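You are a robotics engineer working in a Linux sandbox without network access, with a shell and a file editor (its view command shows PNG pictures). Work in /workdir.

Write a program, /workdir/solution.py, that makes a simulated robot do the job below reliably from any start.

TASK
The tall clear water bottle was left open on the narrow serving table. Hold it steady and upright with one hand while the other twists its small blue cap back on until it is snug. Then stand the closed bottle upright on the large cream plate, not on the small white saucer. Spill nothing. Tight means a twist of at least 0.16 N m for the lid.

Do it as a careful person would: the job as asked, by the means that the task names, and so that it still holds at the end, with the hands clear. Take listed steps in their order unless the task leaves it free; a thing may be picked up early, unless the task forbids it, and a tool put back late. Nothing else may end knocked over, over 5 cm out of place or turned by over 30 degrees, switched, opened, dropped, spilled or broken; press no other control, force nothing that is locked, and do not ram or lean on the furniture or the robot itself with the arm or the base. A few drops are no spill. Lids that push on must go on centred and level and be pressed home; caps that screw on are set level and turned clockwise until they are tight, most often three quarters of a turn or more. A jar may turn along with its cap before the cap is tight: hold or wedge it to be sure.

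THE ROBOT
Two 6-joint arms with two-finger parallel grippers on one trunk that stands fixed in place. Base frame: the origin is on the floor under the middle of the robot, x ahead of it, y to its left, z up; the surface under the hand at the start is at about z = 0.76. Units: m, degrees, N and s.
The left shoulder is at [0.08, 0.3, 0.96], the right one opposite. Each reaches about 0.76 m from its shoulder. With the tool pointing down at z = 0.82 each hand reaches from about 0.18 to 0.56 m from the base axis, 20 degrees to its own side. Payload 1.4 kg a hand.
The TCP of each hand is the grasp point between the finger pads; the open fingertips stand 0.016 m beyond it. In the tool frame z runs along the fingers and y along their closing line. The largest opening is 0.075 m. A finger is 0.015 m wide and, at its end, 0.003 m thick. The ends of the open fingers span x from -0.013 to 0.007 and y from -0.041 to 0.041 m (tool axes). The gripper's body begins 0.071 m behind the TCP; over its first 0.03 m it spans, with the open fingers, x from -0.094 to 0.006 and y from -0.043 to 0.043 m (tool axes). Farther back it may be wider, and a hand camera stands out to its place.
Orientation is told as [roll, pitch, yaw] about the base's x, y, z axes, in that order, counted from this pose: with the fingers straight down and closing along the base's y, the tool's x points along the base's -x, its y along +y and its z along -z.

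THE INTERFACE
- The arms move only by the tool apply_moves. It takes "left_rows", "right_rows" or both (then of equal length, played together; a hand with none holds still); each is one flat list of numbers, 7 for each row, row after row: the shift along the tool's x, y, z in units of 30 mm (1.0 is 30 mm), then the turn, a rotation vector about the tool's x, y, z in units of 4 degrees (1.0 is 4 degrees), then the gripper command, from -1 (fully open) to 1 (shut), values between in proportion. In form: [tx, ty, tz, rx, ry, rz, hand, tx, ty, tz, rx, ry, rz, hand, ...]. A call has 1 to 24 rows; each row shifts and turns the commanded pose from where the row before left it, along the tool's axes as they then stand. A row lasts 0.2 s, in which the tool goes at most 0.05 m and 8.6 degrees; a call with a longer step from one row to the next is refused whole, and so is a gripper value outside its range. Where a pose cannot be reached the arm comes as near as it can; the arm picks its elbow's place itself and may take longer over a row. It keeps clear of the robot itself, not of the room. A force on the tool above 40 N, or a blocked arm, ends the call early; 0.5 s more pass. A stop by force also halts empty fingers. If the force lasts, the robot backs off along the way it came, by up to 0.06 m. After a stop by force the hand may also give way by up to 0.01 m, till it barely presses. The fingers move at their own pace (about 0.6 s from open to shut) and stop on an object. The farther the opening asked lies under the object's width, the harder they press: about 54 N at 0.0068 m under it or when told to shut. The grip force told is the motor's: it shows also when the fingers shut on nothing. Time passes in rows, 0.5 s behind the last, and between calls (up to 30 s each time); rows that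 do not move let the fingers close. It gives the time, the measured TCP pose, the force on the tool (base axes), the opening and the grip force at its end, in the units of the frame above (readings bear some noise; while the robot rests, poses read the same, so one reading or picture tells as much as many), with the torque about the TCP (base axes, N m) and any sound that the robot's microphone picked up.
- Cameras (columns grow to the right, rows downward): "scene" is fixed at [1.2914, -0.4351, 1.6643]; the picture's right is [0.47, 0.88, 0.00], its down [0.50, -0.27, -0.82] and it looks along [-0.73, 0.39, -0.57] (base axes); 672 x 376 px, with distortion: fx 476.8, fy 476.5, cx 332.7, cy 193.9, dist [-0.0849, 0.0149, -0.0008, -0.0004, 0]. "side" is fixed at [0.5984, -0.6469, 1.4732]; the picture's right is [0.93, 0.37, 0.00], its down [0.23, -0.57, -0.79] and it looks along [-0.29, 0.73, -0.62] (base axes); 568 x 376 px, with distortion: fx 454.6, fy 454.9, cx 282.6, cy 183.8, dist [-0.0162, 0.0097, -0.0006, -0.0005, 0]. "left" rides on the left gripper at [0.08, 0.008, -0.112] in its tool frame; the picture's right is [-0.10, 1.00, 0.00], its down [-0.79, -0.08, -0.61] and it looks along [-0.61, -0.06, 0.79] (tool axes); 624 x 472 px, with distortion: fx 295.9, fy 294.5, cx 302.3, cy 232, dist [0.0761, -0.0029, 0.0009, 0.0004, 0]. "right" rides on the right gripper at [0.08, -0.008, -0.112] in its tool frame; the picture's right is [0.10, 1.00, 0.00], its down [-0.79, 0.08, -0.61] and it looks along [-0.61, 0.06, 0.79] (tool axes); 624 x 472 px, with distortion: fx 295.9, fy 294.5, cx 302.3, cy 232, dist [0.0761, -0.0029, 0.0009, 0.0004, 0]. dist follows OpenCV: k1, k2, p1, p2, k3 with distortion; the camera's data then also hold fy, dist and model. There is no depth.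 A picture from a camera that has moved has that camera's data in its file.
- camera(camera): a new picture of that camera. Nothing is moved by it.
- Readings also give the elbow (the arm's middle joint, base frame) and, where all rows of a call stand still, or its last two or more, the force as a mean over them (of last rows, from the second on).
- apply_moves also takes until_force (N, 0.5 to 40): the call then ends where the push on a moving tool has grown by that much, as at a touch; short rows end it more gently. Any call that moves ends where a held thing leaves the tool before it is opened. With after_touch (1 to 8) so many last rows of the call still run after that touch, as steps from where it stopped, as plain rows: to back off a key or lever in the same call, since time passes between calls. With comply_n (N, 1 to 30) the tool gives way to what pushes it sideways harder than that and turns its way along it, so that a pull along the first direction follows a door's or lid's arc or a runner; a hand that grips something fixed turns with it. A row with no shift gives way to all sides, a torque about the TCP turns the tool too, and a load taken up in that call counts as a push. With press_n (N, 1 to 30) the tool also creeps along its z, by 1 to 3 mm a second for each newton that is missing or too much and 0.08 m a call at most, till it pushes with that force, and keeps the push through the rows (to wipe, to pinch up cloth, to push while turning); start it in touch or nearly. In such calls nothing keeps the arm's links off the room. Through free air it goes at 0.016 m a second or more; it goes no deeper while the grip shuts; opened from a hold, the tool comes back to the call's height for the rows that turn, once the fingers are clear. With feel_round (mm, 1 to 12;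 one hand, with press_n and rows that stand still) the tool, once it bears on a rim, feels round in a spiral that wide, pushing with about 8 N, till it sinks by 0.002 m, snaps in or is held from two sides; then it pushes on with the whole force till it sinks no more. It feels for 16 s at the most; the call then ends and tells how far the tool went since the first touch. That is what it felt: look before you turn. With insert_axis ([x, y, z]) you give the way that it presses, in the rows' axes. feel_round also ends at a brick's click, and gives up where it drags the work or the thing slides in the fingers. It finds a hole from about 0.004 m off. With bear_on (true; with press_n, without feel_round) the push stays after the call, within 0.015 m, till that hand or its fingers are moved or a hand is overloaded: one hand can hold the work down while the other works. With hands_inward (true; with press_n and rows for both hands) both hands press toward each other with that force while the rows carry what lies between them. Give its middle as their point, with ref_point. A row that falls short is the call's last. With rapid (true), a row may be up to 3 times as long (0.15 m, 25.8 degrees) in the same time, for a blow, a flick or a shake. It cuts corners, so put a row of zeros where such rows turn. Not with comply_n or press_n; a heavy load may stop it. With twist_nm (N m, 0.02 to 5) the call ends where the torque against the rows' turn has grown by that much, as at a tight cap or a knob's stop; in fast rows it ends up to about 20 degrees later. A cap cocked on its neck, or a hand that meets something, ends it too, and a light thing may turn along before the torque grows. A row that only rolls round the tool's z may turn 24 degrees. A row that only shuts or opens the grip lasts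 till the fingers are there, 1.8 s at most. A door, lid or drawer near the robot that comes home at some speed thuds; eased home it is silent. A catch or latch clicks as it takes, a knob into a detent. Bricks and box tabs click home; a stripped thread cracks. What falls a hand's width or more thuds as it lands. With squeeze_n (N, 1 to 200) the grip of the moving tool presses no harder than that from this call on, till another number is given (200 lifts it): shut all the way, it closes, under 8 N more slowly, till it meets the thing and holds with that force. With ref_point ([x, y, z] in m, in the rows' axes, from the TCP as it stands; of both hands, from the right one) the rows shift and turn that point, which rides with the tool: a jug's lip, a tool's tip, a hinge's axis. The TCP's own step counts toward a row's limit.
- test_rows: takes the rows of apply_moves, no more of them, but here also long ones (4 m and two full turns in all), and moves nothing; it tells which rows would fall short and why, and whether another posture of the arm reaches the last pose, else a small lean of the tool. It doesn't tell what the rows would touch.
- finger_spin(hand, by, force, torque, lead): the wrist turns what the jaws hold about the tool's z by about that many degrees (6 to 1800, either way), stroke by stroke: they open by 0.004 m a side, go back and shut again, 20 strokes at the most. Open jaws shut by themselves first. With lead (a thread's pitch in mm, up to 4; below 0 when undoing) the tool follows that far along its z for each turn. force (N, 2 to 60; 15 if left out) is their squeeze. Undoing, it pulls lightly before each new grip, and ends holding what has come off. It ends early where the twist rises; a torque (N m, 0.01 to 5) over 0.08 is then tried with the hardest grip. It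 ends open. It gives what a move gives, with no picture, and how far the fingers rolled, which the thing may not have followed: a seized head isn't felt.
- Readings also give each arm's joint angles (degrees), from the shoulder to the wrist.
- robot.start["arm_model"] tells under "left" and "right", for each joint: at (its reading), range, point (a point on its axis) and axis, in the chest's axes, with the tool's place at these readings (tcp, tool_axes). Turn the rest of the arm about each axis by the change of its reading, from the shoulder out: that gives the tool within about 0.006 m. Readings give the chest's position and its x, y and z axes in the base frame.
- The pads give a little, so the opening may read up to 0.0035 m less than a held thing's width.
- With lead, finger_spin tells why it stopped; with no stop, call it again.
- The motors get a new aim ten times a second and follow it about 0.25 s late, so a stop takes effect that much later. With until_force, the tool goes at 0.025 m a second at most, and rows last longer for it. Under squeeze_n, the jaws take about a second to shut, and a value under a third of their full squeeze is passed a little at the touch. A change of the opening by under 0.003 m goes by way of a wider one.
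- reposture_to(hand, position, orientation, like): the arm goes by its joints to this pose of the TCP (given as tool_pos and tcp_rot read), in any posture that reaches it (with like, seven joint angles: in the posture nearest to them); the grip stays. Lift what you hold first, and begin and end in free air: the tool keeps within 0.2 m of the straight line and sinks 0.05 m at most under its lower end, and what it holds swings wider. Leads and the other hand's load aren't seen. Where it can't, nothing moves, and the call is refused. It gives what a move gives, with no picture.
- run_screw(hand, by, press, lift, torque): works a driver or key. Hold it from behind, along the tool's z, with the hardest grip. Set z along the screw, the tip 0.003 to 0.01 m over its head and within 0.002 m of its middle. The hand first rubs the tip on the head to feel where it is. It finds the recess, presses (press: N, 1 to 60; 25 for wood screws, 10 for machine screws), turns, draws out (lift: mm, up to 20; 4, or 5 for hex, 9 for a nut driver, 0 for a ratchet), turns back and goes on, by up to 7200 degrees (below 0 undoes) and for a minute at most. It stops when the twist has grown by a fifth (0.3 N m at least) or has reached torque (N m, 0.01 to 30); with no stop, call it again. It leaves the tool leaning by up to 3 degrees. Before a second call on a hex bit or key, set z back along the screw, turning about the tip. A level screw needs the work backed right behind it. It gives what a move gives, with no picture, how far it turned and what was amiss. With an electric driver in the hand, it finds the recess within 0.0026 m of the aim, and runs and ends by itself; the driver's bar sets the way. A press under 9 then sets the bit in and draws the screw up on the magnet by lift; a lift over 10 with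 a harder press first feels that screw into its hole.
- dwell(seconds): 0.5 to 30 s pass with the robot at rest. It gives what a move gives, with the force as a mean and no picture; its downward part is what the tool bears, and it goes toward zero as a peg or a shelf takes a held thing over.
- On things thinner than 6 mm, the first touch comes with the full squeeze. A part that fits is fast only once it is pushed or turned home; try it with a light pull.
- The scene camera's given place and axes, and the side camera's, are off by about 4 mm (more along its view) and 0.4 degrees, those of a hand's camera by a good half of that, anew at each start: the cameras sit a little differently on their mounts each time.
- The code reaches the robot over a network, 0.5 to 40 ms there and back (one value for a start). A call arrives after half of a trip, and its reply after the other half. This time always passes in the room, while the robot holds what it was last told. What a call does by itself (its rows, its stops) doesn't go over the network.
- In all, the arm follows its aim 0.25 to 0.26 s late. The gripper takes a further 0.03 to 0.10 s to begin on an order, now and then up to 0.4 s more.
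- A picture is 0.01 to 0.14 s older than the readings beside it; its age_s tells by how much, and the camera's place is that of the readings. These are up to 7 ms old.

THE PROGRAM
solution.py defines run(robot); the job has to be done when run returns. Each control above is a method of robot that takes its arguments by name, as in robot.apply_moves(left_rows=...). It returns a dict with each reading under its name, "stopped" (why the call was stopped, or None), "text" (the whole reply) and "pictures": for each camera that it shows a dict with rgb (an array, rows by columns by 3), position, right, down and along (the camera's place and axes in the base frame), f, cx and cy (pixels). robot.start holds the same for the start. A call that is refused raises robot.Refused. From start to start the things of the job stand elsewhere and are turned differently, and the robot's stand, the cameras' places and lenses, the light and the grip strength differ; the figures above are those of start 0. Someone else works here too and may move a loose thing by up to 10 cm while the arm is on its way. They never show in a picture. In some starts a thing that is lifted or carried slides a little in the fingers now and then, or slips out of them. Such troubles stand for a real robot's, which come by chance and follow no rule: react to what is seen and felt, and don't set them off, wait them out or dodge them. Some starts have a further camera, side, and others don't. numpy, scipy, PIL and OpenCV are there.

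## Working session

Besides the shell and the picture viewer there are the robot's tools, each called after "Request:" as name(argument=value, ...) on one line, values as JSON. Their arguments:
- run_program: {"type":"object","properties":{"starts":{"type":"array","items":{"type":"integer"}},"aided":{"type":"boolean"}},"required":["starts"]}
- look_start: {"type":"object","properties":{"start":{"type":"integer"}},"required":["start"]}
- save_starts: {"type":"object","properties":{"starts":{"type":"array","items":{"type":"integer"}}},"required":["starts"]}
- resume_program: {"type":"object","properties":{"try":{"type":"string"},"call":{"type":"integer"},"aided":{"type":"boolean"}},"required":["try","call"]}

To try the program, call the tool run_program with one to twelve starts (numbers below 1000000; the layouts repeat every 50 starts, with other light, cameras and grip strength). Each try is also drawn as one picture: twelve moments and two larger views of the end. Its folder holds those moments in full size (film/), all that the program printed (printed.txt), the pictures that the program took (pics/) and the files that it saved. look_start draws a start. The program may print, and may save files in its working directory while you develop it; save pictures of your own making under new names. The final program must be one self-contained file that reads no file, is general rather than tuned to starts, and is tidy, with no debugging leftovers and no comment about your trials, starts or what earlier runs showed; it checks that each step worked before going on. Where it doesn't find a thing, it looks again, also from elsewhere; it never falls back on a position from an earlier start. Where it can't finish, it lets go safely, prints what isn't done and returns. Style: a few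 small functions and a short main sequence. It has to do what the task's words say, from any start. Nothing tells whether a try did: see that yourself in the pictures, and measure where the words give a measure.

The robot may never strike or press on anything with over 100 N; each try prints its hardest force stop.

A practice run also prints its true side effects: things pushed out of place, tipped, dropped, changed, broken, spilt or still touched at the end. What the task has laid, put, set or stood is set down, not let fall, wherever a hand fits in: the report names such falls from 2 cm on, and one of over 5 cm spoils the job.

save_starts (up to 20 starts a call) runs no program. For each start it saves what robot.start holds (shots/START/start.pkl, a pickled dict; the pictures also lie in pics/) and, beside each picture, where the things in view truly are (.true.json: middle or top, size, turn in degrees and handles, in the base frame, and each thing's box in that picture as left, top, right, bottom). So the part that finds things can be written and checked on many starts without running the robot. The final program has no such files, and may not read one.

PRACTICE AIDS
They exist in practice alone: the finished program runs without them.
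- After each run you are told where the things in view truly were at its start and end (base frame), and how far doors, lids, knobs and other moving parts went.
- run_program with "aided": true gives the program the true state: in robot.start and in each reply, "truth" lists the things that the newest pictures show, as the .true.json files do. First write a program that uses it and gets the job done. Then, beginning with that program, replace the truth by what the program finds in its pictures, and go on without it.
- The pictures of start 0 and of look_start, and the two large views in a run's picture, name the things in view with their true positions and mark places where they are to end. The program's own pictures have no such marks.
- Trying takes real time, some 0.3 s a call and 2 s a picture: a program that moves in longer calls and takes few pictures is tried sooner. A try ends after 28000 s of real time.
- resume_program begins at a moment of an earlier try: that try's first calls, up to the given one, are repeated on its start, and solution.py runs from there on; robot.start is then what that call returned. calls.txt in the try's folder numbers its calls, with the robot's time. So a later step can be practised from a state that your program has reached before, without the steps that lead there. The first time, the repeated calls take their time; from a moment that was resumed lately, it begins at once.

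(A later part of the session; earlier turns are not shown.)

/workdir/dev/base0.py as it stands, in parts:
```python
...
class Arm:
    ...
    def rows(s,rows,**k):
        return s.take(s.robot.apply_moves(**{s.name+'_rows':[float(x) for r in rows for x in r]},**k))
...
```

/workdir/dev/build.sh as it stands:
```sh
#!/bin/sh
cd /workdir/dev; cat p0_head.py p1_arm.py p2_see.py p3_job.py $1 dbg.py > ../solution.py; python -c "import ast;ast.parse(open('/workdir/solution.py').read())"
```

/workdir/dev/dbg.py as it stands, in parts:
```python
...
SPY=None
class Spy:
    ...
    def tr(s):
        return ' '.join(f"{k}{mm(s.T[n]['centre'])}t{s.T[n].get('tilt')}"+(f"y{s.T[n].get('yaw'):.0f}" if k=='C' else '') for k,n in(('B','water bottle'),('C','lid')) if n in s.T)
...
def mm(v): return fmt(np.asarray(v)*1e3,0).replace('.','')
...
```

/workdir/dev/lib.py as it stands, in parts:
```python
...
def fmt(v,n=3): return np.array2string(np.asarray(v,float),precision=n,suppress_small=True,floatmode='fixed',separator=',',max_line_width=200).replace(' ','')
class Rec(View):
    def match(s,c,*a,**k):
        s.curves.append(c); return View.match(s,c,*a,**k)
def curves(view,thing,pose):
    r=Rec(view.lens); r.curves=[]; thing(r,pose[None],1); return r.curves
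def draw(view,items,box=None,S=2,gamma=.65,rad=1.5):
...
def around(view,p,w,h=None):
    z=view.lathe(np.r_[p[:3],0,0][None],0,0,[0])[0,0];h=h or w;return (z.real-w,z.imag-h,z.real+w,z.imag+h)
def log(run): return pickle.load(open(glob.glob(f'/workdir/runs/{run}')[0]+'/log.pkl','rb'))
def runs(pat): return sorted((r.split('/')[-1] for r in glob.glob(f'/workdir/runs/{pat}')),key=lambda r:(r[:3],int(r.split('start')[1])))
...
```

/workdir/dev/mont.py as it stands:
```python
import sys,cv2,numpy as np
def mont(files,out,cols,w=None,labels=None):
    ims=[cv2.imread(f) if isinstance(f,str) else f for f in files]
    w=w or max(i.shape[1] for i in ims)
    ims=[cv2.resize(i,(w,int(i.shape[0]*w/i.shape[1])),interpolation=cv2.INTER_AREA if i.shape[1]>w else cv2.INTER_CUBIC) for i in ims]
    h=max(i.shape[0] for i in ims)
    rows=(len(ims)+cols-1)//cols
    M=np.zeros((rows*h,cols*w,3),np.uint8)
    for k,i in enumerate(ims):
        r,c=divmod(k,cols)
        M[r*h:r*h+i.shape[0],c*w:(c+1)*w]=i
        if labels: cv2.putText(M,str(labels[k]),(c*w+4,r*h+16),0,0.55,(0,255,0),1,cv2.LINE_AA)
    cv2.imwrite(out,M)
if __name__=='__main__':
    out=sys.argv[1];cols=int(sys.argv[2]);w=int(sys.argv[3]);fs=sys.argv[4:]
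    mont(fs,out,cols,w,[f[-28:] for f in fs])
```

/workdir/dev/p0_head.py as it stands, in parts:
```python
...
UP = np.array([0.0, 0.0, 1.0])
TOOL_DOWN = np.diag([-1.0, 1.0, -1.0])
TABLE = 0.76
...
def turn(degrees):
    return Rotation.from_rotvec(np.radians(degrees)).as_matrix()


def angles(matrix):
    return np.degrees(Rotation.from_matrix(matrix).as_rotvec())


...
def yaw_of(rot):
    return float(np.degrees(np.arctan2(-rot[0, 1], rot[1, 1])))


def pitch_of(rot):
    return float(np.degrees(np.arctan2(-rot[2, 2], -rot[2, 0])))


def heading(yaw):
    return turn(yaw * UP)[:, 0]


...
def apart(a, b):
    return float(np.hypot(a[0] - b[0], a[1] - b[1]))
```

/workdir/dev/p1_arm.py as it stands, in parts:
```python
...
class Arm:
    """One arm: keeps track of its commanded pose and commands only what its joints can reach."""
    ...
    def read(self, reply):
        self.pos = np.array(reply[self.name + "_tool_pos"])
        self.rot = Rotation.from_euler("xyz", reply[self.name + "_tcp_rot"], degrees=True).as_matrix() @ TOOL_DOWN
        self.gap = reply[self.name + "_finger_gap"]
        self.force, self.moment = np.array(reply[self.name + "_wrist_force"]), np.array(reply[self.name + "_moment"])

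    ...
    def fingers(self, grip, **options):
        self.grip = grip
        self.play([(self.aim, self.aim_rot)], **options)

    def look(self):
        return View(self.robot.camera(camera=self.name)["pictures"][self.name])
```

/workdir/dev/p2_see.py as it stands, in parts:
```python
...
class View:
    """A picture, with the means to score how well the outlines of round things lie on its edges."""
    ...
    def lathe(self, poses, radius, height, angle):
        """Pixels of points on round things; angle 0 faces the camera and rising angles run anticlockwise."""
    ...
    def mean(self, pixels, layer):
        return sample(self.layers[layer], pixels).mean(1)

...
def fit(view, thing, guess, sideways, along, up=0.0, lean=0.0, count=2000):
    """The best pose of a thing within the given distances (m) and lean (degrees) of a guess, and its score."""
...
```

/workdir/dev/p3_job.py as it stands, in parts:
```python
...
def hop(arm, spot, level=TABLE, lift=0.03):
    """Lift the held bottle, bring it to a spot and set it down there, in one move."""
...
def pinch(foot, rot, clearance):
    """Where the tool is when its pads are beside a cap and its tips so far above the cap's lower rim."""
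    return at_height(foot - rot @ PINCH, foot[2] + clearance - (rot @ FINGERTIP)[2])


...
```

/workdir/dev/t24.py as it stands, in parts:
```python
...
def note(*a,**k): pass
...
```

View /workdir/dev/o.png

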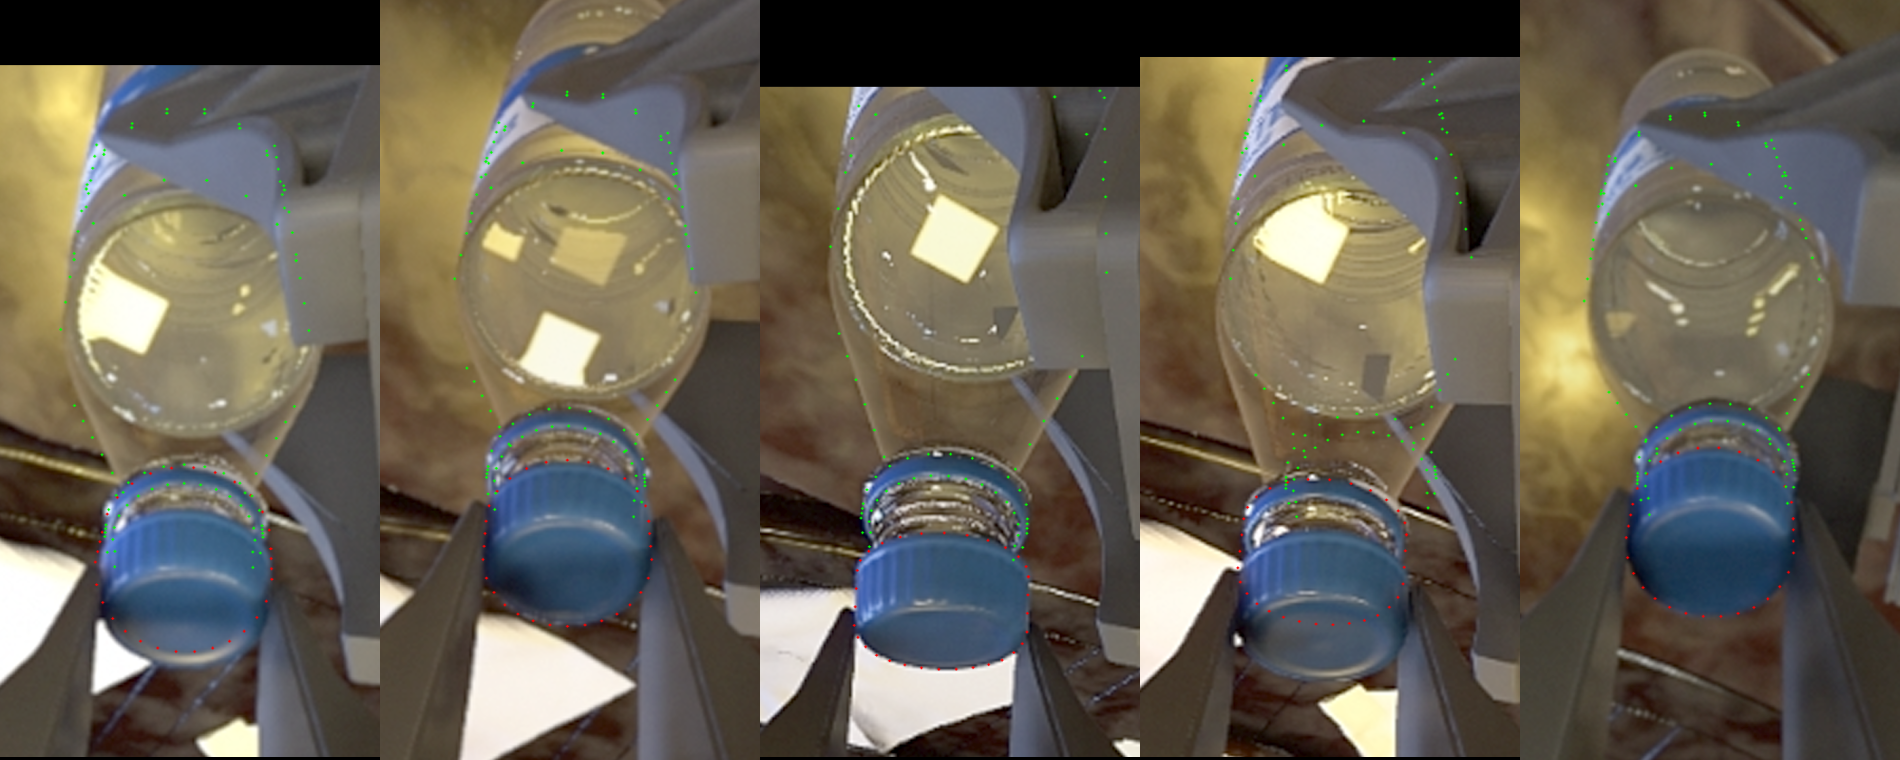

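```bash
cd /workdir/dev; cat >> m2.py <<'E'
def drum(view, poses, blur, radius, low, high):
    angle = np.r_[[-85] * 4, np.linspace(-75, 75, 13), [85] * 4]
    height = np.interp(range(len(angle)), [0, 3, 17, 20], [high, low, low, high])
    return view.match(view.lathe(poses, radius, height, angle), "tint", blur, faint=0.15)
RC,RO,RI,H0,H1=.0155,.0157,.0144,-.0159,-.0123
def cap3(view,poses,blur): return drum(view,poses,blur,RC,0,.009)
def ring3(view,poses,blur):
    inner = view.lathe(poses, RI, H1, np.linspace(-100, 100, 17))
    return (drum(view,poses,blur,RO,H0,H1) - view.match(inner, 'tint', blur, faint=.15)) / 2
def split(poses):
    cap=poses*[1,1,1,0,0]; m=cap.copy(); m[...,:2]-=poses[...,3:]*.0573; return cap,m
def joint(view,poses,blur):
    cap,m=split(poses); return .4*cap3(view,cap,blur)+.6*ring3(view,m,blur)
E
cat > t26.py <<'E'
from lib import *
exec(open('p3_job.py').read()); exec(open('m2.py').read())
def rotof(r,a='right'): return Rotation.from_euler('xyz',r[a+'_tcp_rot'],degrees=True).as_matrix()@TOOL_DOWN
ims=[]
for run in runs('023_*'):
    L=log(run); rows=[]
    for i,(who,cam,r) in enumerate(L):
        if who!='seat_cap' or run.endswith('154'): continue
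        T=r['T']; c=np.array(T['lid']['centre']); b=np.array(T['water bottle']['centre'])
        if not .9785<c[2]<.9825 or apart(c,b)>.007: continue
        v=View(r['pictures'][cam]); R=r['reply']; pos=np.array(R['right_tool_pos']); rot=rotof(R); way=heading(yaw_of(rot)); F=np.array([way,np.cross(UP,way),UP])
        guess=pos-pinch(np.zeros(3),rot,0.005); tr=(F@(c-b))[:2]*1e3
        p,s=fit(v,joint,np.r_[guess,0,0],.005,.008,.008,9,count=1500); cap,m=split(p); off=(F@(cap-m)[:3])[:2]*1e3
        rows.append([i,*tr,T['lid']['tilt'],s,*(F@(cap[:3]-pos))[[0,2]]*1e3,*off,*(off-tr)])
        if len(rows)==2: ims.append(draw(v,[(curves(v,joint,p),(0,0,255))],around(v,cap,50,56),S=6))
    if not rows: continue
    print(run,round(pitch_of(rot)),'i true(al,ac) tilt | s al dn | off | err')
    for row in rows[:30:2]: print(' '.join(f'{x:5.1f}' if j not in(4,) else f'{x:5.2f}' for j,x in enumerate(row)))
    print('mean err',fmt(np.mean(rows,0)[-2:],1),fmt(np.std(rows,0)[-2:],1))
mont(ims,'o.png',3,500)
E
timeout 570 python t26.py
```

```text
023_start150 69 i true(al,ac) tilt | s al dn | off | err
 19.0  -2.5   5.1   1.0  0.67   1.2 -23.2  -3.4   5.3  -0.9   0.2
 21.0  -2.2  -0.3   1.0  0.67   1.0 -23.0  -3.0   0.6  -0.8   0.9
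 23.0  -3.5  -0.9   0.0  0.67   1.9 -24.1  -4.4  -0.7  -0.9   0.2
 25.0  -5.1  -2.5   1.0  0.66   1.6 -23.4  -5.9  -2.1  -0.8   0.3
 27.0  -4.1   0.4   1.0  0.67   0.8 -22.7  -4.6   1.8  -0.5   1.4
 29.0  -2.9  -2.2   1.0  0.69   1.7 -24.0  -4.2  -1.6  -1.4   0.6
 31.0  -6.0   1.0   2.0  0.62   1.6 -26.2  -6.8   1.3  -0.8   0.2
 46.0  -3.8   4.5   4.0  0.69   1.3 -25.8  -3.6   4.4   0.2  -0.0
 48.0  -0.9   0.3   4.0  0.70   1.0 -25.4  -1.6   0.2  -0.6  -0.1
 50.0  -0.6  -1.9   3.0  0.72   1.3 -25.6  -0.6  -1.7  -0.0   0.2
mean err [-0.6,0.5] [0.4,0.5]
023_start151 77 i true(al,ac) tilt | s al dn | off | err
 20.0  -1.5  -1.7   1.0  0.63   4.2 -20.1  -1.4  -1.3   0.0   0.4
 22.0  -1.9   0.5   1.0  0.61   3.3 -19.4  -1.8   0.6   0.1   0.1
mean err [0.1,0.3] [0.0,0.2]
023_start152 62 i true(al,ac) tilt | s al dn | off | err
 39.0  -4.7  -1.6   8.0  0.70   1.9 -22.9  -2.6  -1.5   2.1   0.1
 41.0  -6.0   0.9   7.0  0.71   2.0 -23.0  -3.4   0.7   2.6  -0.2
 43.0  -4.7   1.6   7.0  0.74   1.7 -22.6  -2.2   0.9   2.6  -0.6
 45.0  -2.9   0.9   7.0  0.73   1.6 -22.9  -0.9   0.8   2.0  -0.1
 47.0  -5.1   0.6   7.0  0.73   1.9 -22.9  -3.1   0.6   2.0  -0.0
 49.0  -3.2  -0.0   7.0  0.73   2.0 -22.9  -1.2  -0.1   1.9  -0.1
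 51.0  -4.4  -0.7   7.0  0.74   2.0 -22.7  -2.6  -0.4   1.8   0.2
 53.0  -3.5   2.2   7.0  0.74   1.6 -22.5  -1.5   2.5   2.0   0.3
mean err [1.9,-0.2] [0.5,0.3]
023_start153 74 i true(al,ac) tilt | s al dn | off | err
 53.0  -5.6  -1.5   3.0  0.61   1.5 -16.7  -3.4  -1.6   2.2  -0.1
 55.0  -3.8   1.1   3.0  0.63   2.0 -17.2  -1.7   0.2   2.2  -1.0
 57.0  -5.6  -1.5   3.0  0.65   0.9 -17.5  -3.4  -1.7   2.2  -0.2
 59.0  -4.5   2.4   3.0  0.64   1.1 -18.1  -2.9   2.3   1.6  -0.1
 62.0  -4.7  -1.8   3.0  0.67   1.3 -17.7  -2.7  -1.9   2.0  -0.1
 65.0  -1.6   1.5   3.0  0.64   1.3 -17.4  -0.4   1.3   1.3  -0.2
 67.0  -6.0   0.7   3.0  0.61   1.4 -18.4  -4.0   0.2   2.1  -0.5
 88.0  -4.1   0.2   3.0  0.62   1.4 -17.7  -2.5   0.0   1.6  -0.2
 90.0  -2.8  -2.3   3.0  0.64   0.5 -16.4  -2.0  -2.4   0.8  -0.1
 92.0  -4.1   0.2   3.0  0.64   1.8 -18.0  -2.7   0.4   1.4   0.2
 94.0  -2.9   0.9   3.0  0.63   1.7 -17.6  -1.6   1.5   1.3   0.7
 96.0  -2.5  -1.3   3.0  0.65   0.8 -16.7  -1.4  -1.4   1.1  -0.0
 98.0  -3.1  -3.3   3.0  0.65   0.5 -16.7  -1.3  -2.9   1.7   0.3
mean err [1.7,-0.1] [0.5,0.4]
023_start155 82 i true(al,ac) tilt | s al dn | off | err
 19.0  -3.0   2.8   1.0  0.60   5.0 -22.2  -2.7   4.5   0.3   1.7
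mean err [-0.0,1.2] [0.4,0.5]
```

View /workdir/dev/o.png

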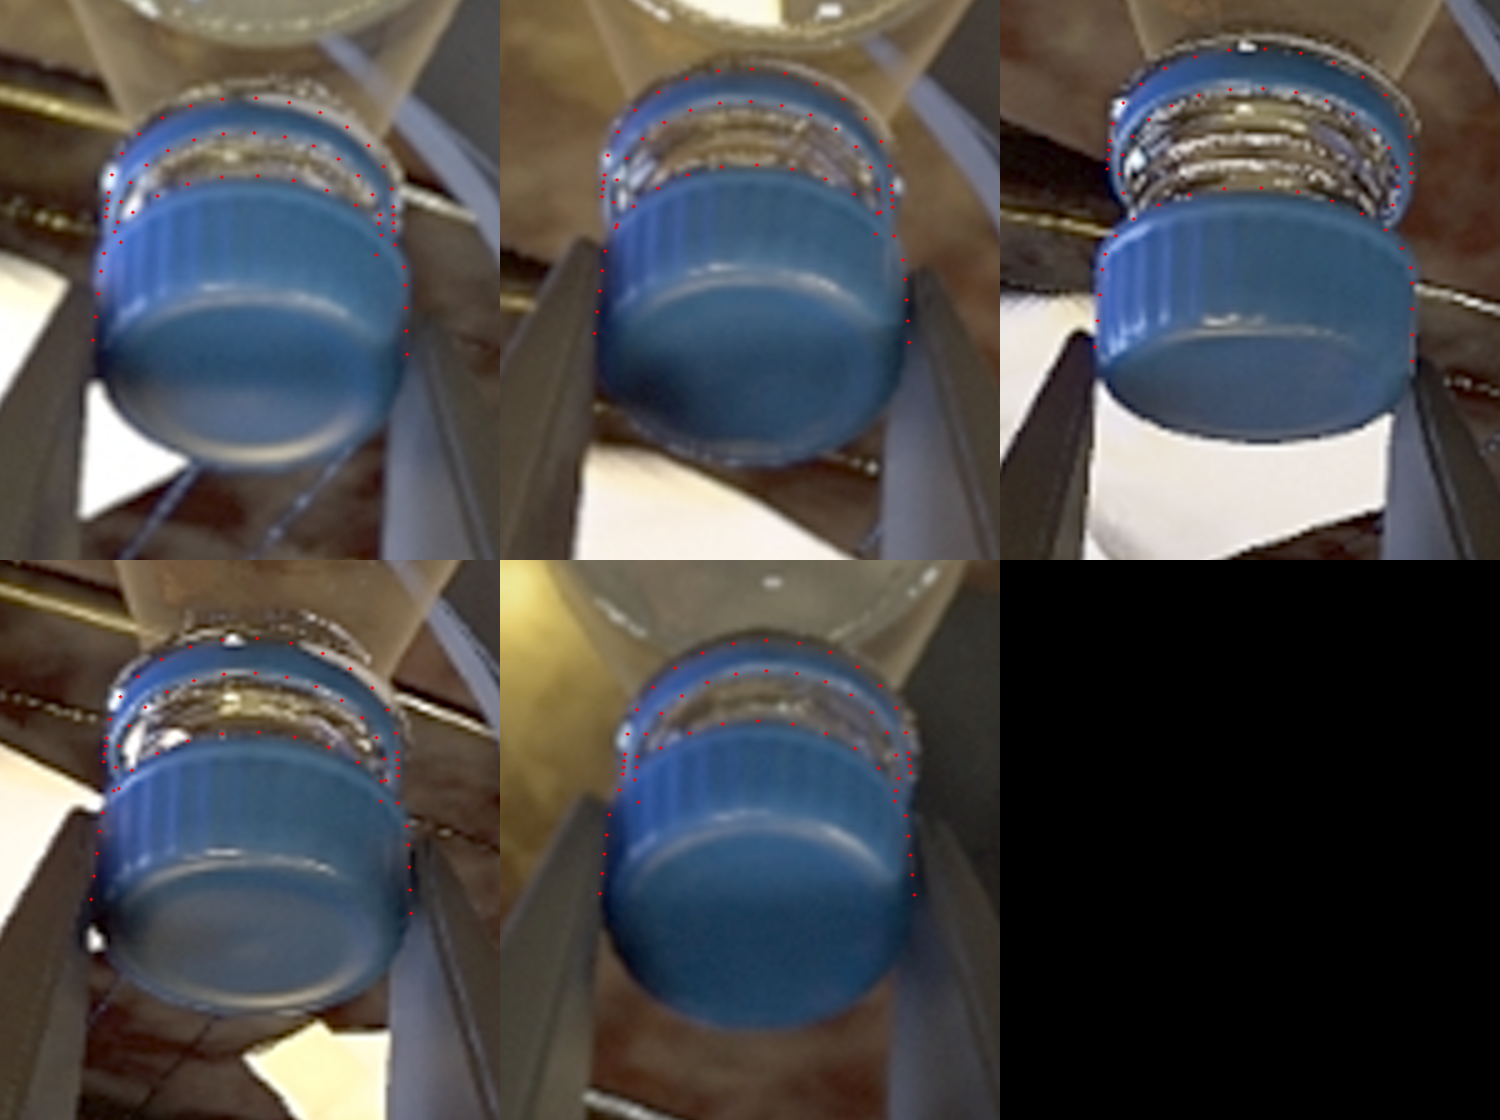

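```bash
cd /workdir/dev; cat > t27.py <<'E'
from lib import *
def rotof(r,a='right'): return Rotation.from_euler('xyz',r[a+'_tcp_rot'],degrees=True).as_matrix()@TOOL_DOWN
run=sys.argv[1]
calls,start=pickle.load(open(f'/workdir/runs/{run}/calls.pkl','rb'))
aim,rot=np.array(start['right_tool_pos']),rotof(start); o=None
for n,who,name,k,r in calls:
    if 'right_rows' not in k: continue
    for row in np.reshape(k['right_rows'],(-1,7)):
        aim=aim+rot@row[:3]*.03; rot=rot@turn(row[3:6]*4)
    pos=np.array(r['right_tool_pos'])
    if r['stopped']: aim,rot=pos,rotof(r)
    if who=='land':
        if o is None: o=pos; way=heading(yaw_of(rot)); F=np.array([way,np.cross(UP,way),UP])
        print('\n'*(len(k['right_rows'])>60),n,'aim',fmt(F@(aim-o)*1e3,1),'err',fmt(F@(pos-aim)*1e3,1),fmt(F@angles(rotof(r)@rot.T),1),end=' | ')
E
python t27.py 023_start150 | cut -c1-230;echo; python t27.py 023_start153 | cut -c1-230 | head -18
```

```text
 74 aim [0.8,-2.3,2.1] err [-0.8,2.3,-2.1] [0.1,0.5,-0.2] |  75 aim [0.8,-2.3,-1.9] err [-0.4,1.7,-1.1] [0.1,0.2,-0.2] |  76 aim [0.8,-2.3,-5.9] err [0.1,1.6,2.6] [0.1,-0.3,-0.2] | 
 78 aim [-0.2,-7.5,2.1] err [-0.9,1.9,-0.9] [-0.1,0.2,-0.2] |  79 aim [-0.2,-7.5,-1.9] err [-0.7,1.8,-1.1] [-0.1,0.3,-0.2] |  80 aim [-0.2,-7.5,-5.9] err [-0.7,1.6,2.7] [-0.1,0.0,-0.2] | 
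 82 aim [1.3,-7.8,2.1] err [-0.5,2.7,2.0] [-0.1,-0.2,-0.1] |  83 aim [1.3,-7.8,-1.9] err [0.0,2.9,-0.4] [-0.1,0.0,-0.1] |  84 aim [1.3,-7.8,-5.9] err [-0.2,2.5,2.8] [-0.1,-0.3,-0.1] | 
 86 aim [0.3,-9.1,2.1] err [0.2,1.2,-0.9] [-0.2,0.1,-0.2] |  87 aim [0.3,-9.1,-1.9] err [0.0,1.1,-1.1] [-0.2,0.2,-0.2] |  88 aim [0.3,-9.1,-5.9] err [-0.1,1.1,2.8] [-0.2,-0.2,-0.2] | 
 90 aim [0.4,-7.5,2.1] err [-1.0,1.1,1.9] [-0.1,-0.2,-0.1] |  91 aim [0.4,-7.5,-1.9] err [-0.4,1.2,0.8] [-0.1,-0.1,-0.1] |  92 aim [0.4,-7.5,-5.9] err [-0.2,1.2,2.7] [-0.1,-0.2,-0.1] |  93 aim [0.4,-7.5,-9.9] err [-0.3,1.3,6.3] [-
 95 aim [-0.1,-5.8,-1.5] err [-0.8,1.5,-0.8] [0.0,0.1,-0.2] |  96 aim [-0.1,-5.8,-5.5] err [-0.6,1.5,2.3] [0.0,0.0,-0.2] | 
 98 aim [-1.2,-8.7,2.6] err [-0.9,0.7,1.5] [-0.2,-0.2,-0.2] |  99 aim [-1.2,-8.7,-1.4] err [-1.0,0.7,-1.4] [-0.2,0.2,-0.2] |  100 aim [-1.2,-8.7,-5.4] err [-0.8,0.6,2.0] [-0.2,-0.3,-0.2] | 
 102 aim [2.2,-7.8,2.9] err [-0.8,0.8,-1.6] [-0.1,0.2,-0.1] |  103 aim [2.2,-7.8,-1.1] err [-0.1,0.7,-1.7] [-0.1,0.3,-0.1] |  104 aim [2.2,-7.8,-5.1] err [-0.2,0.9,2.0] [-0.1,-0.3,-0.1] | 
 106 aim [-0.1,-5.6,2.9] err [-0.9,1.4,-1.5] [0.0,0.2,-0.1] |  107 aim [-0.1,-5.6,-1.1] err [-0.4,1.1,-2.0] [0.0,0.2,-0.2] |  108 aim [-0.1,-5.6,-5.1] err [-0.5,1.1,1.6] [-0.1,-0.1,-0.1] | 
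 110 aim [-1.1,-8.0,3.4] err [-1.4,2.2,-2.1] [-0.1,0.3,-0.1] |  111 aim [-1.1,-8.0,-0.6] err [-1.0,1.3,-2.6] [-0.1,0.3,-0.1] |  112 aim [-1.1,-8.0,-4.6] err [-1.1,1.3,1.0] [-0.1,-0.1,-0.1] | 
 114 aim [0.9,-7.9,3.9] err [-1.9,1.1,-2.3] [-0.1,0.3,-0.1] |  115 aim [0.9,-7.9,-0.1] err [-1.1,0.0,-2.7] [-0.1,0.3,-0.1] |  116 aim [0.9,-7.9,-4.1] err [-1.0,0.6,0.9] [-0.1,0.0,-0.1] | 
 118 aim [1.3,-6.2,4.0] err [-0.1,0.3,-1.2] [-0.1,-0.0,0.1] |  119 aim [1.3,-6.2,0.0] err [-0.5,0.4,-0.5] [-0.1,-0.0,0.1] |  120 aim [1.3,-6.2,-4.0] err [-0.5,0.1,3.3] [-0.1,-0.3,0.1] | 
 122 aim [-1.5,-5.8,4.0] err [-2.0,0.9,-3.5] [-0.1,0.5,0.1] |  123 aim [-1.5,-5.8,0.0] err [-1.8,0.9,-0.2] [-0.1,0.1,0.1] | 
 125 aim [0.1,-7.1,8.0] err [-1.7,1.2,-4.0] [-0.2,0.4,0.0] |  126 aim [0.1,-7.1,4.0] err [-0.9,1.4,-3.9] [-0.2,0.3,0.0] |  127 aim [0.1,-7.1,0.0] err [-1.0,1.4,-0.6] [-0.2,-0.1,0.0] | 
 129 aim [-3.9,-6.6,8.4] err [-2.0,1.2,-2.8] [-0.1,0.3,-0.1] |  130 aim [-3.9,-6.6,4.4] err [-2.2,1.2,-4.1] [-0.1,0.6,-0.1] |  131 aim [-3.9,-6.6,0.4] err [-1.4,1.1,-0.6] [-0.1,0.1,-0.1] | 
 183 aim [1.5,-2.4,6.2] err [-1.8,0.6,-0.9] [-0.2,0.3,-0.5] |  184 aim [1.5,-2.4,2.2] err [-1.7,0.9,-1.9] [-0.2,0.5,-0.4] |  185 aim [1.5,-2.4,-1.8] err [-1.8,0.6,2.0] [-0.2,0.1,-0.4] | 
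 187 aim [3.4,-6.8,6.2] err [-1.7,-0.1,3.9] [-0.1,-0.2,-0.2] |  188 aim [3.4,-6.8,2.2] err [-1.8,-0.1,0.6] [-0.1,0.3,-0.2] |  189 aim [3.4,-6.8,-1.8] err [-1.7,-0.4,1.9] [-0.1,0.3,-0.2] |  190 aim [3.4,-6.8,-5.8] err [-1.7,-0.1,5.
 192 aim [3.7,-5.5,2.5] err [-2.2,-0.5,3.1] [-0.1,0.0,-0.3] |  193 aim [3.7,-5.5,-1.5] err [-1.7,-0.3,1.4] [-0.1,0.2,-0.3] |  194 aim [3.7,-5.5,-5.5] err [-1.7,-0.3,5.4] [-0.0,-0.2,-0.3] | 
 196 aim [2.1,-5.4,2.8] err [-2.0,0.6,0.6] [0.0,0.1,-0.3] |  197 aim [2.1,-5.4,-1.2] err [-1.3,0.8,1.3] [0.0,0.0,-0.3] |  198 aim [2.1,-5.4,-5.2] err [-1.4,0.8,5.0] [-0.0,-0.5,-0.3] | 
 200 aim [4.5,-7.6,3.2] err [-2.5,-0.2,1.4] [-0.1,0.0,-0.3] |  201 aim [4.5,-7.6,-0.8] err [-1.6,-0.1,0.8] [-0.2,0.0,-0.4] |  202 aim [4.5,-7.6,-4.8] err [-1.4,-0.1,4.5] [-0.2,-0.2,-0.4] | 
 204 aim [2.0,-5.7,3.7] err [-1.9,0.1,1.1] [-0.1,-0.1,-0.3] |  205 aim [2.0,-5.7,-0.3] err [-1.6,0.0,0.4] [-0.1,-0.1,-0.3] |  206 aim [2.0,-5.7,-4.3] err [-1.8,0.3,3.9] [-0.1,-0.6,-0.3] | 
 208 aim [5.2,-6.3,4.2] err [-3.0,-0.0,-1.3] [-0.1,0.1,-0.3] |  209 aim [5.2,-6.3,0.2] err [-2.2,-0.2,-0.0] [-0.1,-0.1,-0.3] |  210 aim [5.2,-6.3,-3.8] err [-1.5,-0.4,-0.9] [-0.1,0.0,-0.4] |  211 aim [5.2,-6.3,-7.8] err [-1.8,-0.0


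 197 aim [-0.2,-2.2,-2.7] err [0.2,2.2,2.7] [-0.0,-0.2,-0.3] |  198 aim [-0.2,-2.2,-6.7] err [-0.2,1.9,2.3] [-0.0,-0.1,-0.3] |  199 aim [-0.2,-2.2,-10.7] err [0.2,2.0,1.7] [-0.0,-0.1,-0.3] |  200 aim [-0.2,-2.2,-14.7] err [0.3,1.8
 203 aim [6.5,-9.9,-10.7] err [-0.8,1.4,3.0] [-0.3,-0.2,-0.4] |  204 aim [6.5,-9.9,-14.7] err [-0.8,1.4,3.4] [-0.3,-0.3,-0.4] |  205 aim [6.5,-9.9,-18.7] err [-0.4,1.5,7.0] [-0.2,-0.5,-0.3] | 
 207 aim [8.0,-7.8,-10.7] err [-1.3,1.3,3.3] [-0.1,-0.3,-0.3] |  208 aim [8.0,-7.8,-14.7] err [-1.3,1.6,3.3] [-0.1,-0.2,-0.2] |  209 aim [8.0,-7.8,-18.7] err [-1.0,1.6,6.9] [-0.1,-0.4,-0.2] | 
 211 aim [9.5,-8.1,-10.6] err [-2.3,1.4,3.0] [-0.1,-0.2,-0.2] |  212 aim [9.5,-8.1,-14.6] err [-2.1,1.3,3.3] [-0.1,-0.2,-0.2] |  213 aim [9.5,-8.1,-18.6] err [-1.6,1.3,6.8] [-0.1,-0.6,-0.2] | 
 215 aim [10.3,-7.1,-10.5] err [-2.3,1.3,2.9] [-0.0,-0.1,-0.2] |  216 aim [10.3,-7.1,-14.5] err [-2.0,1.2,3.0] [-0.0,-0.1,-0.2] |  217 aim [10.3,-7.1,-18.5] err [-1.4,1.2,6.5] [-0.0,-0.6,-0.2] | 
 219 aim [9.9,-9.3,-10.2] err [-2.5,1.0,3.2] [-0.1,-0.1,-0.3] |  220 aim [9.9,-9.3,-14.2] err [-2.8,0.9,2.9] [-0.1,0.1,-0.3] |  221 aim [9.9,-9.3,-18.2] err [-2.5,0.9,6.6] [-0.1,-0.2,-0.3] | 
 223 aim [11.8,-8.1,-10.2] err [-3.2,1.3,3.5] [-0.1,-0.2,-0.3] |  224 aim [11.8,-8.1,-14.2] err [-3.4,1.1,3.1] [-0.1,0.0,-0.3] |  225 aim [11.8,-8.1,-18.2] err [-3.1,1.3,6.9] [-0.1,-0.4,-0.2] | 
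 227 aim [10.2,-6.2,-10.2] err [-3.3,1.8,3.9] [-0.0,-0.1,-0.2] |  228 aim [10.2,-6.2,-14.2] err [-3.3,1.5,3.9] [-0.0,-0.1,-0.3] |  229 aim [10.2,-6.2,-18.2] err [-2.7,1.7,6.3] [-0.0,-0.3,-0.2] |  230 aim [10.2,-6.2,-22.2] err [-2.
 232 aim [8.5,-7.2,-13.4] err [-4.3,1.4,3.7] [-0.0,0.0,-0.3] |  233 aim [8.5,-7.2,-17.4] err [-3.7,1.3,6.1] [-0.0,-0.1,-0.3] |  234 aim [8.5,-7.2,-21.4] err [-3.2,1.3,9.6] [-0.0,-0.6,-0.2] | 
 236 aim [10.4,-7.1,-12.9] err [-4.9,1.5,5.3] [-0.0,-0.1,-0.3] |  237 aim [10.4,-7.1,-16.9] err [-4.3,1.5,5.6] [-0.0,-0.2,-0.3] |  238 aim [10.4,-7.1,-20.9] err [-3.9,1.3,9.2] [-0.0,-0.3,-0.3] | 
 240 aim [12.4,-9.8,-12.5] err [-5.1,1.1,4.4] [-0.1,0.0,-0.3] |  241 aim [12.4,-9.8,-16.5] err [-4.5,1.2,5.2] [-0.1,-0.1,-0.3] |  242 aim [12.4,-9.8,-20.5] err [-4.2,1.2,9.0] [-0.1,-0.2,-0.3] | 
 244 aim [13.6,-9.0,-12.2] err [-5.2,1.2,5.5] [-0.1,-0.1,-0.3] |  245 aim [13.6,-9.0,-16.2] err [-5.1,1.3,5.2] [-0.1,-0.1,-0.3] |  246 aim [13.6,-9.0,-20.2] err [-4.7,1.1,8.9] [-0.1,-0.2,-0.3] | 
 248 aim [10.8,-8.2,-12.2] err [-5.7,0.5,3.1] [-0.1,0.2,-0.3] |  249 aim [10.8,-8.2,-16.2] err [-5.5,0.5,5.0] [-0.1,0.2,-0.3] |  250 aim [10.8,-8.2,-20.2] err [-5.2,0.5,8.7] [-0.0,-0.1,-0.3] | 
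 252 aim [15.3,-6.8,-12.0] err [-5.6,1.3,5.1] [0.0,0.1,-0.2] |  253 aim [15.3,-6.8,-16.0] err [-5.2,1.1,5.2] [-0.0,0.0,-0.3] |  254 aim [15.3,-6.8,-20.0] err [-4.6,1.2,7.9] [-0.0,-0.4,-0.3] | 
 256 aim [15.5,-8.7,-11.2] err [-5.4,0.9,6.1] [-0.1,-0.2,-0.3] |  257 aim [15.5,-8.7,-15.2] err [-5.3,0.9,6.5] [-0.1,-0.1,-0.3] |  258 aim [15.5,-8.7,-19.2] err [-5.4,0.9,7.8] [-0.0,-0.1,-0.3] |  259 aim [15.5,-8.7,-23.2] err [-5.
 261 aim [12.6,-8.2,-14.7] err [-6.6,1.5,5.1] [0.0,0.1,-0.2] |  262 aim [12.6,-8.2,-18.7] err [-6.1,1.2,7.3] [-0.0,0.0,-0.2] |  263 aim [12.6,-8.2,-22.7] err [-5.7,1.3,11.0] [-0.0,-0.5,-0.2] | 
 278 aim [3.5,-2.3,-1.5] err [-6.5,1.5,6.2] [0.2,-0.0,0.0] |  279 aim [3.5,-2.3,-5.5] err [-6.6,0.6,4.9] [0.2,0.1,0.0] |  280 aim [3.5,-2.3,-9.5] err [-7.1,0.9,3.8] [0.2,0.3,0.0] |  281 aim [3.5,-2.3,-13.5] err [-6.9,0.8,4.1] [0.2
```

```bash
cd /workdir/dev; sed -n 203,207p ../runs/023_start153/calls.txt | cut -c1-400; cat > t28.py <<'E'
from lib import *
def rotof(r,a='right'): return Rotation.from_euler('xyz',r[a+'_tcp_rot'],degrees=True).as_matrix()@TOOL_DOWN
run=sys.argv[1]
calls,start=pickle.load(open(f'/workdir/runs/{run}/calls.pkl','rb'))
for dec in (9,2):
  aim,rot=np.array(start['right_tool_pos']),rotof(start); o=None; out=[]
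  for n,who,name,k,r in calls:
    if 'right_rows' not in k: continue
    for row in np.round(np.reshape(k['right_rows'],(-1,7)),dec):
        aim=aim+rot@row[:3]*.03; rot=rot@turn(row[3:6]*4)
    pos=np.array(r['right_tool_pos'])
    if r['stopped']: aim,rot=pos,rotof(r)
    if who=='land' and len(k['right_rows'])>60:
        way=heading(yaw_of(rot)); F=np.array([way,np.cross(UP,way),UP]); out.append(F@(pos-aim)*1e3)
  print(dec,fmt(np.array(out).T,0))
for n,who,name,k,r in calls:
    if 219<=n<=222: print(n,np.round(np.reshape(k['right_rows'],(-1,7)),3).tolist(),{a:b for a,b in r.items() if a.startswith('right') or 'stop' in a})
E
python t28.py 023_start153
```

```text
203 300.6 s apply_moves
204 301.5 s apply_moves
205 302.4 s apply_moves
206 302.5 s camera
207 305.7 s apply_moves
9 [[0.,-1.,-1.,-2.,-2.,-2.,-3.,-3.,-4.,-5.,-5.,-5.,-6.,-6.,-5.,-7.,-7.,-7.,-1.,-2.,-2.,-2.,-2.,-3.,-3.,-4.,-3.,-4.,-4.,-4.,-5.,-5.],
[2.,1.,1.,1.,1.,1.,1.,2.,1.,2.,1.,1.,1.,1.,1.,1.,2.,1.,1.,0.,0.,1.,-0.,1.,1.,1.,1.,0.,1.,1.,0.,0.],
[3.,3.,3.,3.,3.,3.,4.,4.,4.,5.,4.,6.,3.,5.,6.,5.,6.,7.,4.,5.,6.,6.,6.,7.,6.,6.,8.,8.,7.,8.,8.,9.]]
2 [[0.,0.,1.,1.,2.,3.,4.,4.,3.,3.,4.,5.,5.,6.,8.,8.,8.,10.,-1.,1.,1.,1.,2.,2.,2.,2.,3.,3.,4.,5.,5.,5.],
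[2.,2.,2.,2.,2.,1.,2.,2.,2.,2.,1.,1.,1.,1.,1.,2.,2.,1.,2.,1.,1.,2.,1.,2.,2.,2.,2.,2.,2.,2.,2.,2.],
[5.,5.,5.,5.,5.,5.,5.,5.,4.,5.,3.,4.,1.,2.,3.,2.,4.,6.,5.,5.,7.,6.,6.,6.,4.,5.,7.,6.,5.,5.,5.,4.]]
219 [[-0.062, 0.0, -0.217, 0.0, -0.0, -0.0, 1.0], [-0.062, 0.0, -0.217, 0.0, -0.0, 0.0, 1.0], [-0.062, 0.0, -0.217, 0.0, -0.0, 0.0, 1.0], [0.078, 0.055, -0.022, -0.0, 0.0, -0.0, 1.0], [0.078, 0.055, -0.022, -0.0, 0.0, -0.0, 1.0], [0.078, 0.055, -0.022, -0.0, 0.0, -0.0, 1.0], [-0.075, -0.079, 0.021, 0.0, -0.0, 0.0, 1.0], [-0.075, -0.079, 0.021, 0.0, -0.0, -0.0, 1.0], [-0.075, -0.079, 0.021, 0.0, -0.0, -0.0, 1.0], [0.037, -0.0, 0.128, -0.0, 0.0, -0.0, 1.0], [0.037, -0.0, 0.128, -0.0, 0.0, 0.0, 1.0], [0.037, -0.0, 0.128, -0.0, 0.0, -0.0, 1.0]] {'stopped': None, 'right_tool_pos': [0.438, -0.1903, 0.9878], 'right_tcp_rot': [-0.1, -16.1, 16.4], 'right_wrist_force': [4.0, 1.5, 3.7], 'right_moment': [-0.05, 0.1, -0.01], 'right_finger_gap': 0.0307, 'right_finger_force': 16.4, 'right_joint angles': [16.2, 21.9, 0.0, 76.0, 66.0, 90.1, -0.2], 'right_elbow': [0.1739, -0.2666, 1.2049], "right joints allow a turn about the tool's z of": [120.0, -120.0]}
220 [[0.018, -0.0, 0.064, 0.0, -0.0, 0.0, 1.0], [0.018, 0.0, 0.064, -0.0, 0.0, -0.0, 1.0]] {'stopped': None, 'right_tool_pos': [0.4377, -0.1905, 0.9835], 'right_tcp_rot': [-0.1, -15.9, 16.4], 'right_wrist_force': [-0.1, 0.9, 2.2], 'right_moment': [-0.03, 0.03, -0.07], 'right_finger_gap': 0.0307, 'right_finger_force': 16.2, 'right_joint angles': [16.2, 21.9, 0.0, 77.0, 65.3, 90.0, -0.2], 'right_elbow': [0.1739, -0.2666, 1.2049], "right joints allow a turn about the tool's z of": [120.0, -120.0]}
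221 [[0.018, -0.0, 0.064, 0.0, -0.0, 0.0, 1.0], [0.018, -0.0, 0.064, -0.0, 0.0, -0.0, 1.0]] {'stopped': None, 'right_tool_pos': [0.438, -0.1904, 0.9832], 'right_tcp_rot': [-0.1, -16.2, 16.4], 'right_wrist_force': [4.8, 2.0, 7.4], 'right_moment': [0.03, -0.01, -0.06], 'right_finger_gap': 0.0307, 'right_finger_force': 16.2, 'right_joint angles': [16.2, 21.6, 0.0, 77.4, 64.7, 90.0, -0.2], 'right_elbow': [0.1723, -0.2669, 1.2043], "right joints allow a turn about the tool's z of": [120.0, -120.0]}
```

```bash
cd /workdir/dev; cat > t29.py <<'E'
from lib import *
for run in runs(sys.argv[1]):
  calls,start=pickle.load(open(f'/workdir/runs/{run}/calls.pkl','rb')); prev=None
  for n,who,name,k,r in calls:
    if who=='hop':
        a='left' if 'left_rows' in k else 'right'; rows=np.reshape(k[a+'_rows'],(-1,7)); T={t['name']:t for t in r.get('truth') or []}; b=T.get('water bottle',{})
        print(run,n,a,'dt',round(r['time']-prev['time'],1),fmt(prev[a+'_tool_pos']),'->',fmt(r[a+'_tool_pos']),'gap',prev[a+'_finger_gap'],r[a+'_finger_gap'],r[a+'_finger_force'],fmt(r[a+'_wrist_force'],0),b.get('centre'),b.get('tilt'),r['stopped'],[x for x in r if not x.startswith(('left','right','chest','time','truth','stopped'))])
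    prev=r
E
python t29.py '023_*'; python show.py 2>&1 | head -3; cat show.py; cat ../runs/023_start153/printed.txt | tail -5
```

```text
023_start150 64 left dt 6.0 [0.443,-0.041,0.869] -> [0.471,-0.158,0.870] gap 0.0635 0.0635 32.2 [2.,-1.,2.] [0.478, -0.156, 0.867] 0 None []
023_start150 252 left dt 6.4 [0.471,-0.158,0.871] -> [0.445,0.276,0.876] gap 0.0635 0.0635 32.6 [-2.,-1.,4.] [0.447, 0.276, 0.873] 1 None []
023_start151 43 left dt 6.1 [0.434,-0.275,0.868] -> [0.409,-0.202,0.867] gap 0.0635 0.0635 37.4 [-1.,1.,1.] [0.415, -0.203, 0.867] 1 None []
023_start151 128 left dt 6.7 [0.407,-0.203,0.867] -> [0.410,0.138,0.866] gap 0.0635 0.0635 37.1 [0.,0.,-1.] [0.417, 0.14, 0.874] 4 None []
023_start152 43 right dt 6.1 [0.501,-0.281,0.856] -> [0.513,-0.129,0.857] gap 0.0623 0.0615 31.0 [-4.,-2.,5.] [0.516, -0.129, 0.867] 1 None []
023_start152 95 left dt 6.0 [0.507,-0.139,0.877] -> [0.525,-0.169,0.936] gap 0.0616 0.046 32.7 [-1.,-0.,8.] [0.522, -0.144, 0.868] 6 None []
023_start152 142 left dt 6.1 [0.506,-0.144,0.876] -> [0.512,-0.159,0.876] gap 0.062 0.062 33.4 [-6.,4.,4.] [0.521, -0.153, 0.867] 0 None []
023_start153 46 right dt 6.1 [0.535,-0.332,0.822] -> [0.503,-0.178,0.866] gap 0.0621 0.0614 34.3 [-2.,-3.,7.] [0.478, -0.181, 0.868] 3 None []
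023_start153 78 left dt 5.7 [0.458,-0.189,0.890] -> [0.464,-0.230,0.965] gap 0.0628 0.0306 31.7 [0.,-1.,7.] [0.468, -0.203, 0.868] 3 None []
023_start153 120 left dt 6.0 [0.453,-0.203,0.890] -> [0.458,-0.240,0.974] gap 0.0623 0.0246 31.4 [2.,0.,9.] [0.463, -0.209, 0.868] 4 None []
023_start153 167 left dt 5.9 [0.438,-0.194,0.886] -> [0.430,-0.182,0.886] gap 0.0616 0.0615 32.3 [0.,-1.,1.] [0.445, -0.179, 0.866] 0 None []
023_start153 323 left dt 6.2 [0.430,-0.182,0.886] -> [0.429,-0.103,0.885] gap 0.0615 0.0615 32.5 [-0.,-1.,-3.] [0.444, -0.101, 0.867] 0 None []
023_start153 347 left dt 5.7 [0.429,-0.103,0.884] -> [0.431,-0.181,0.885] gap 0.0615 0.0615 32.3 [-1.,2.,2.] [0.447, -0.177, 0.867] 1 None []
023_start153 463 left dt 6.7 [0.430,-0.183,0.886] -> [0.438,0.160,0.890] gap 0.0615 0.0615 32.4 [-1.,-1.,4.] [0.453, 0.163, 0.874] 4 None []
023_start154 47 left dt 5.9 [0.542,-0.164,0.864] -> [0.498,-0.102,0.863] gap 0.0632 0.0632 33.3 [-0.,-2.,2.] [0.498, -0.1, 0.867] 0 None []
023_start154 72 left dt 5.9 [0.498,-0.102,0.863] -> [0.500,-0.131,0.864] gap 0.0632 0.0632 33.6 [-1.,1.,2.] [0.502, -0.126, 0.867] 0 None []
023_start155 40 left dt 6.0 [0.347,-0.182,0.864] -> [0.360,-0.141,0.863] gap 0.0632 0.0632 33.1 [1.,-1.,2.] [0.361, -0.135, 0.867] 0 None []
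023_start155 138 left dt 6.6 [0.359,-0.142,0.864] -> [0.466,0.242,0.867] gap 0.0632 0.0632 32.6 [-1.,0.,-1.] [0.467, 0.242, 0.873] 1 None []
Traceback (most recent call last):
  File "/workdir/dev/show.py", line 3, in <module>
    run=sys.argv[1]; cols=int(sys.argv[2]); w=int(sys.argv[3]); sel=sys.argv[4:]
import sys,pickle; sys.path.insert(0,'/workdir/dev')
from mont import mont
run=sys.argv[1]; cols=int(sys.argv[2]); w=int(sys.argv[3]); sel=sys.argv[4:]
L=pickle.load(open(f'{run}/log.pkl','rb'))
idx=[i for i in range(len(L)) if not sel or str(i) in sel or L[i][0] in sel]
print([(i,L[i][0],L[i][1]) for i in range(len(L))])
mont([L[i][2]['pictures'][L[i][1]]['rgb'][:,:,::-1].copy() for i in idx],'/workdir/dev/o.png',cols,w,[f'{i} {L[i][0]} {L[i][1]}' for i in idx])
[462 p106] plate [-7,0] [3,-342] B[445,-179,867]t1 C[444,-180,970]t1y-2
[465 p108] plate [-7,1] [11,0] B[453,163,874]t4 C[452,156,977]t4y60
[468 p109] end 0.81 [-2.600,2.000] B[454,171,873]t0 C[454,171,976]t0y60
[474 p111] time 660.7
Done.
```

```bash
cd /workdir/dev; cat > x_hop.py <<'E'

def run(robot):
    robot.start.update(robot.dwell(seconds=.5))
    L=Arm(robot,'left'); L.grip=1; L.yaw=yaw_of(L.rot); L.grip_height=L.pos[2]-TABLE
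    L.look(); fixed=robot.camera(camera='scene'); robot.camera(camera='right')
    L.fingers(1,squeeze_n=200); note(L.gap*1e3,SPY.last['left_finger_force'],show=True)
    for spot in ([.45,-.22,TABLE],[.46,-.18,TABLE],[.45,-.1,TABLE],[.46,-.18,TABLE]):
        hop(L,np.array(spot)); note(L.gap*1e3,mm(L.pos-L.goal),SPY.tr(),show=True)
E
./build.sh x_hop.py
```

```text
(no output)
```

Request:
resume_program(try="023_start153", call=77, aided=true)

```text
start 153: the program ran to its end; ended at 119 s after 8 calls; force stops 0; side effects: none; picture: runs/026_start153/film.png
truly, at the start (base frame, m): water bottle middle [0.526, -0.334, 0.866], turned -32.0 degrees; side plate middle [0.442, 0.163, 0.77], turned 81.0 degrees; lid middle [0.48, -0.46, 0.766], turned -90.0 degrees
truly, at the end (base frame, m): water bottle middle [0.461, -0.205, 0.866], turned -33.0 degrees; side plate middle [0.442, 0.163, 0.77], turned 81.0 degrees; lid middle [0.48, -0.46, 0.766], turned -90.0 degrees; cloth napkin middle [0.823, -0.301, 0.768]
[5 p2] 62.5 55.0
Traceback (most recent call last):
  File "solution.py", line 867, in run
    try: real_run(SPY)
         ~~~~~~~~^^^^^
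  File "solution.py", line 822, in run
    hop(L,np.array(spot)); note(L.gap*1e3,mm(L.pos-L.goal),SPY.tr(),show=True)
    ~~~^^^^^^^^^^^^^^^^^^
  File "solution.py", line 495, in hop
    raise Trouble("the bottle slipped in the hand")
<run_path>.Trouble: the bottle slipped in the hand
```

```bash
cd /workdir/dev; python t29.py '026_*'; cat ../runs/026_start153/notes.txt; ls ../runs/026_start153/film; python show.py ../runs/026_start153 3 560
```

```text
026_start153 6 left dt 5.9 [0.458,-0.189,0.891] -> [0.462,-0.234,0.967] gap 0.0625 0.028 50.9 [-0.,1.,9.] [0.462, -0.207, 0.867] 1 None []
[5 p2] 62.5 55.0
[6 p2] hop [450,-220,888] [12,-14,79] [-9.800,-7.200,0.100] B[462,-207,867]t1 C[480,-460,766]t0y-90
00_0s.png
01_14s.png
02_21s.png
03_43s.png
04_54s.png
05_60s.png
06_75s.png
07_84s.png
08_95s.png
09_107s.png
10_108s.png
11_119s.png
[(0, 'run', 'left'), (1, 'run', 'scene'), (2, 'run', 'right')]
```

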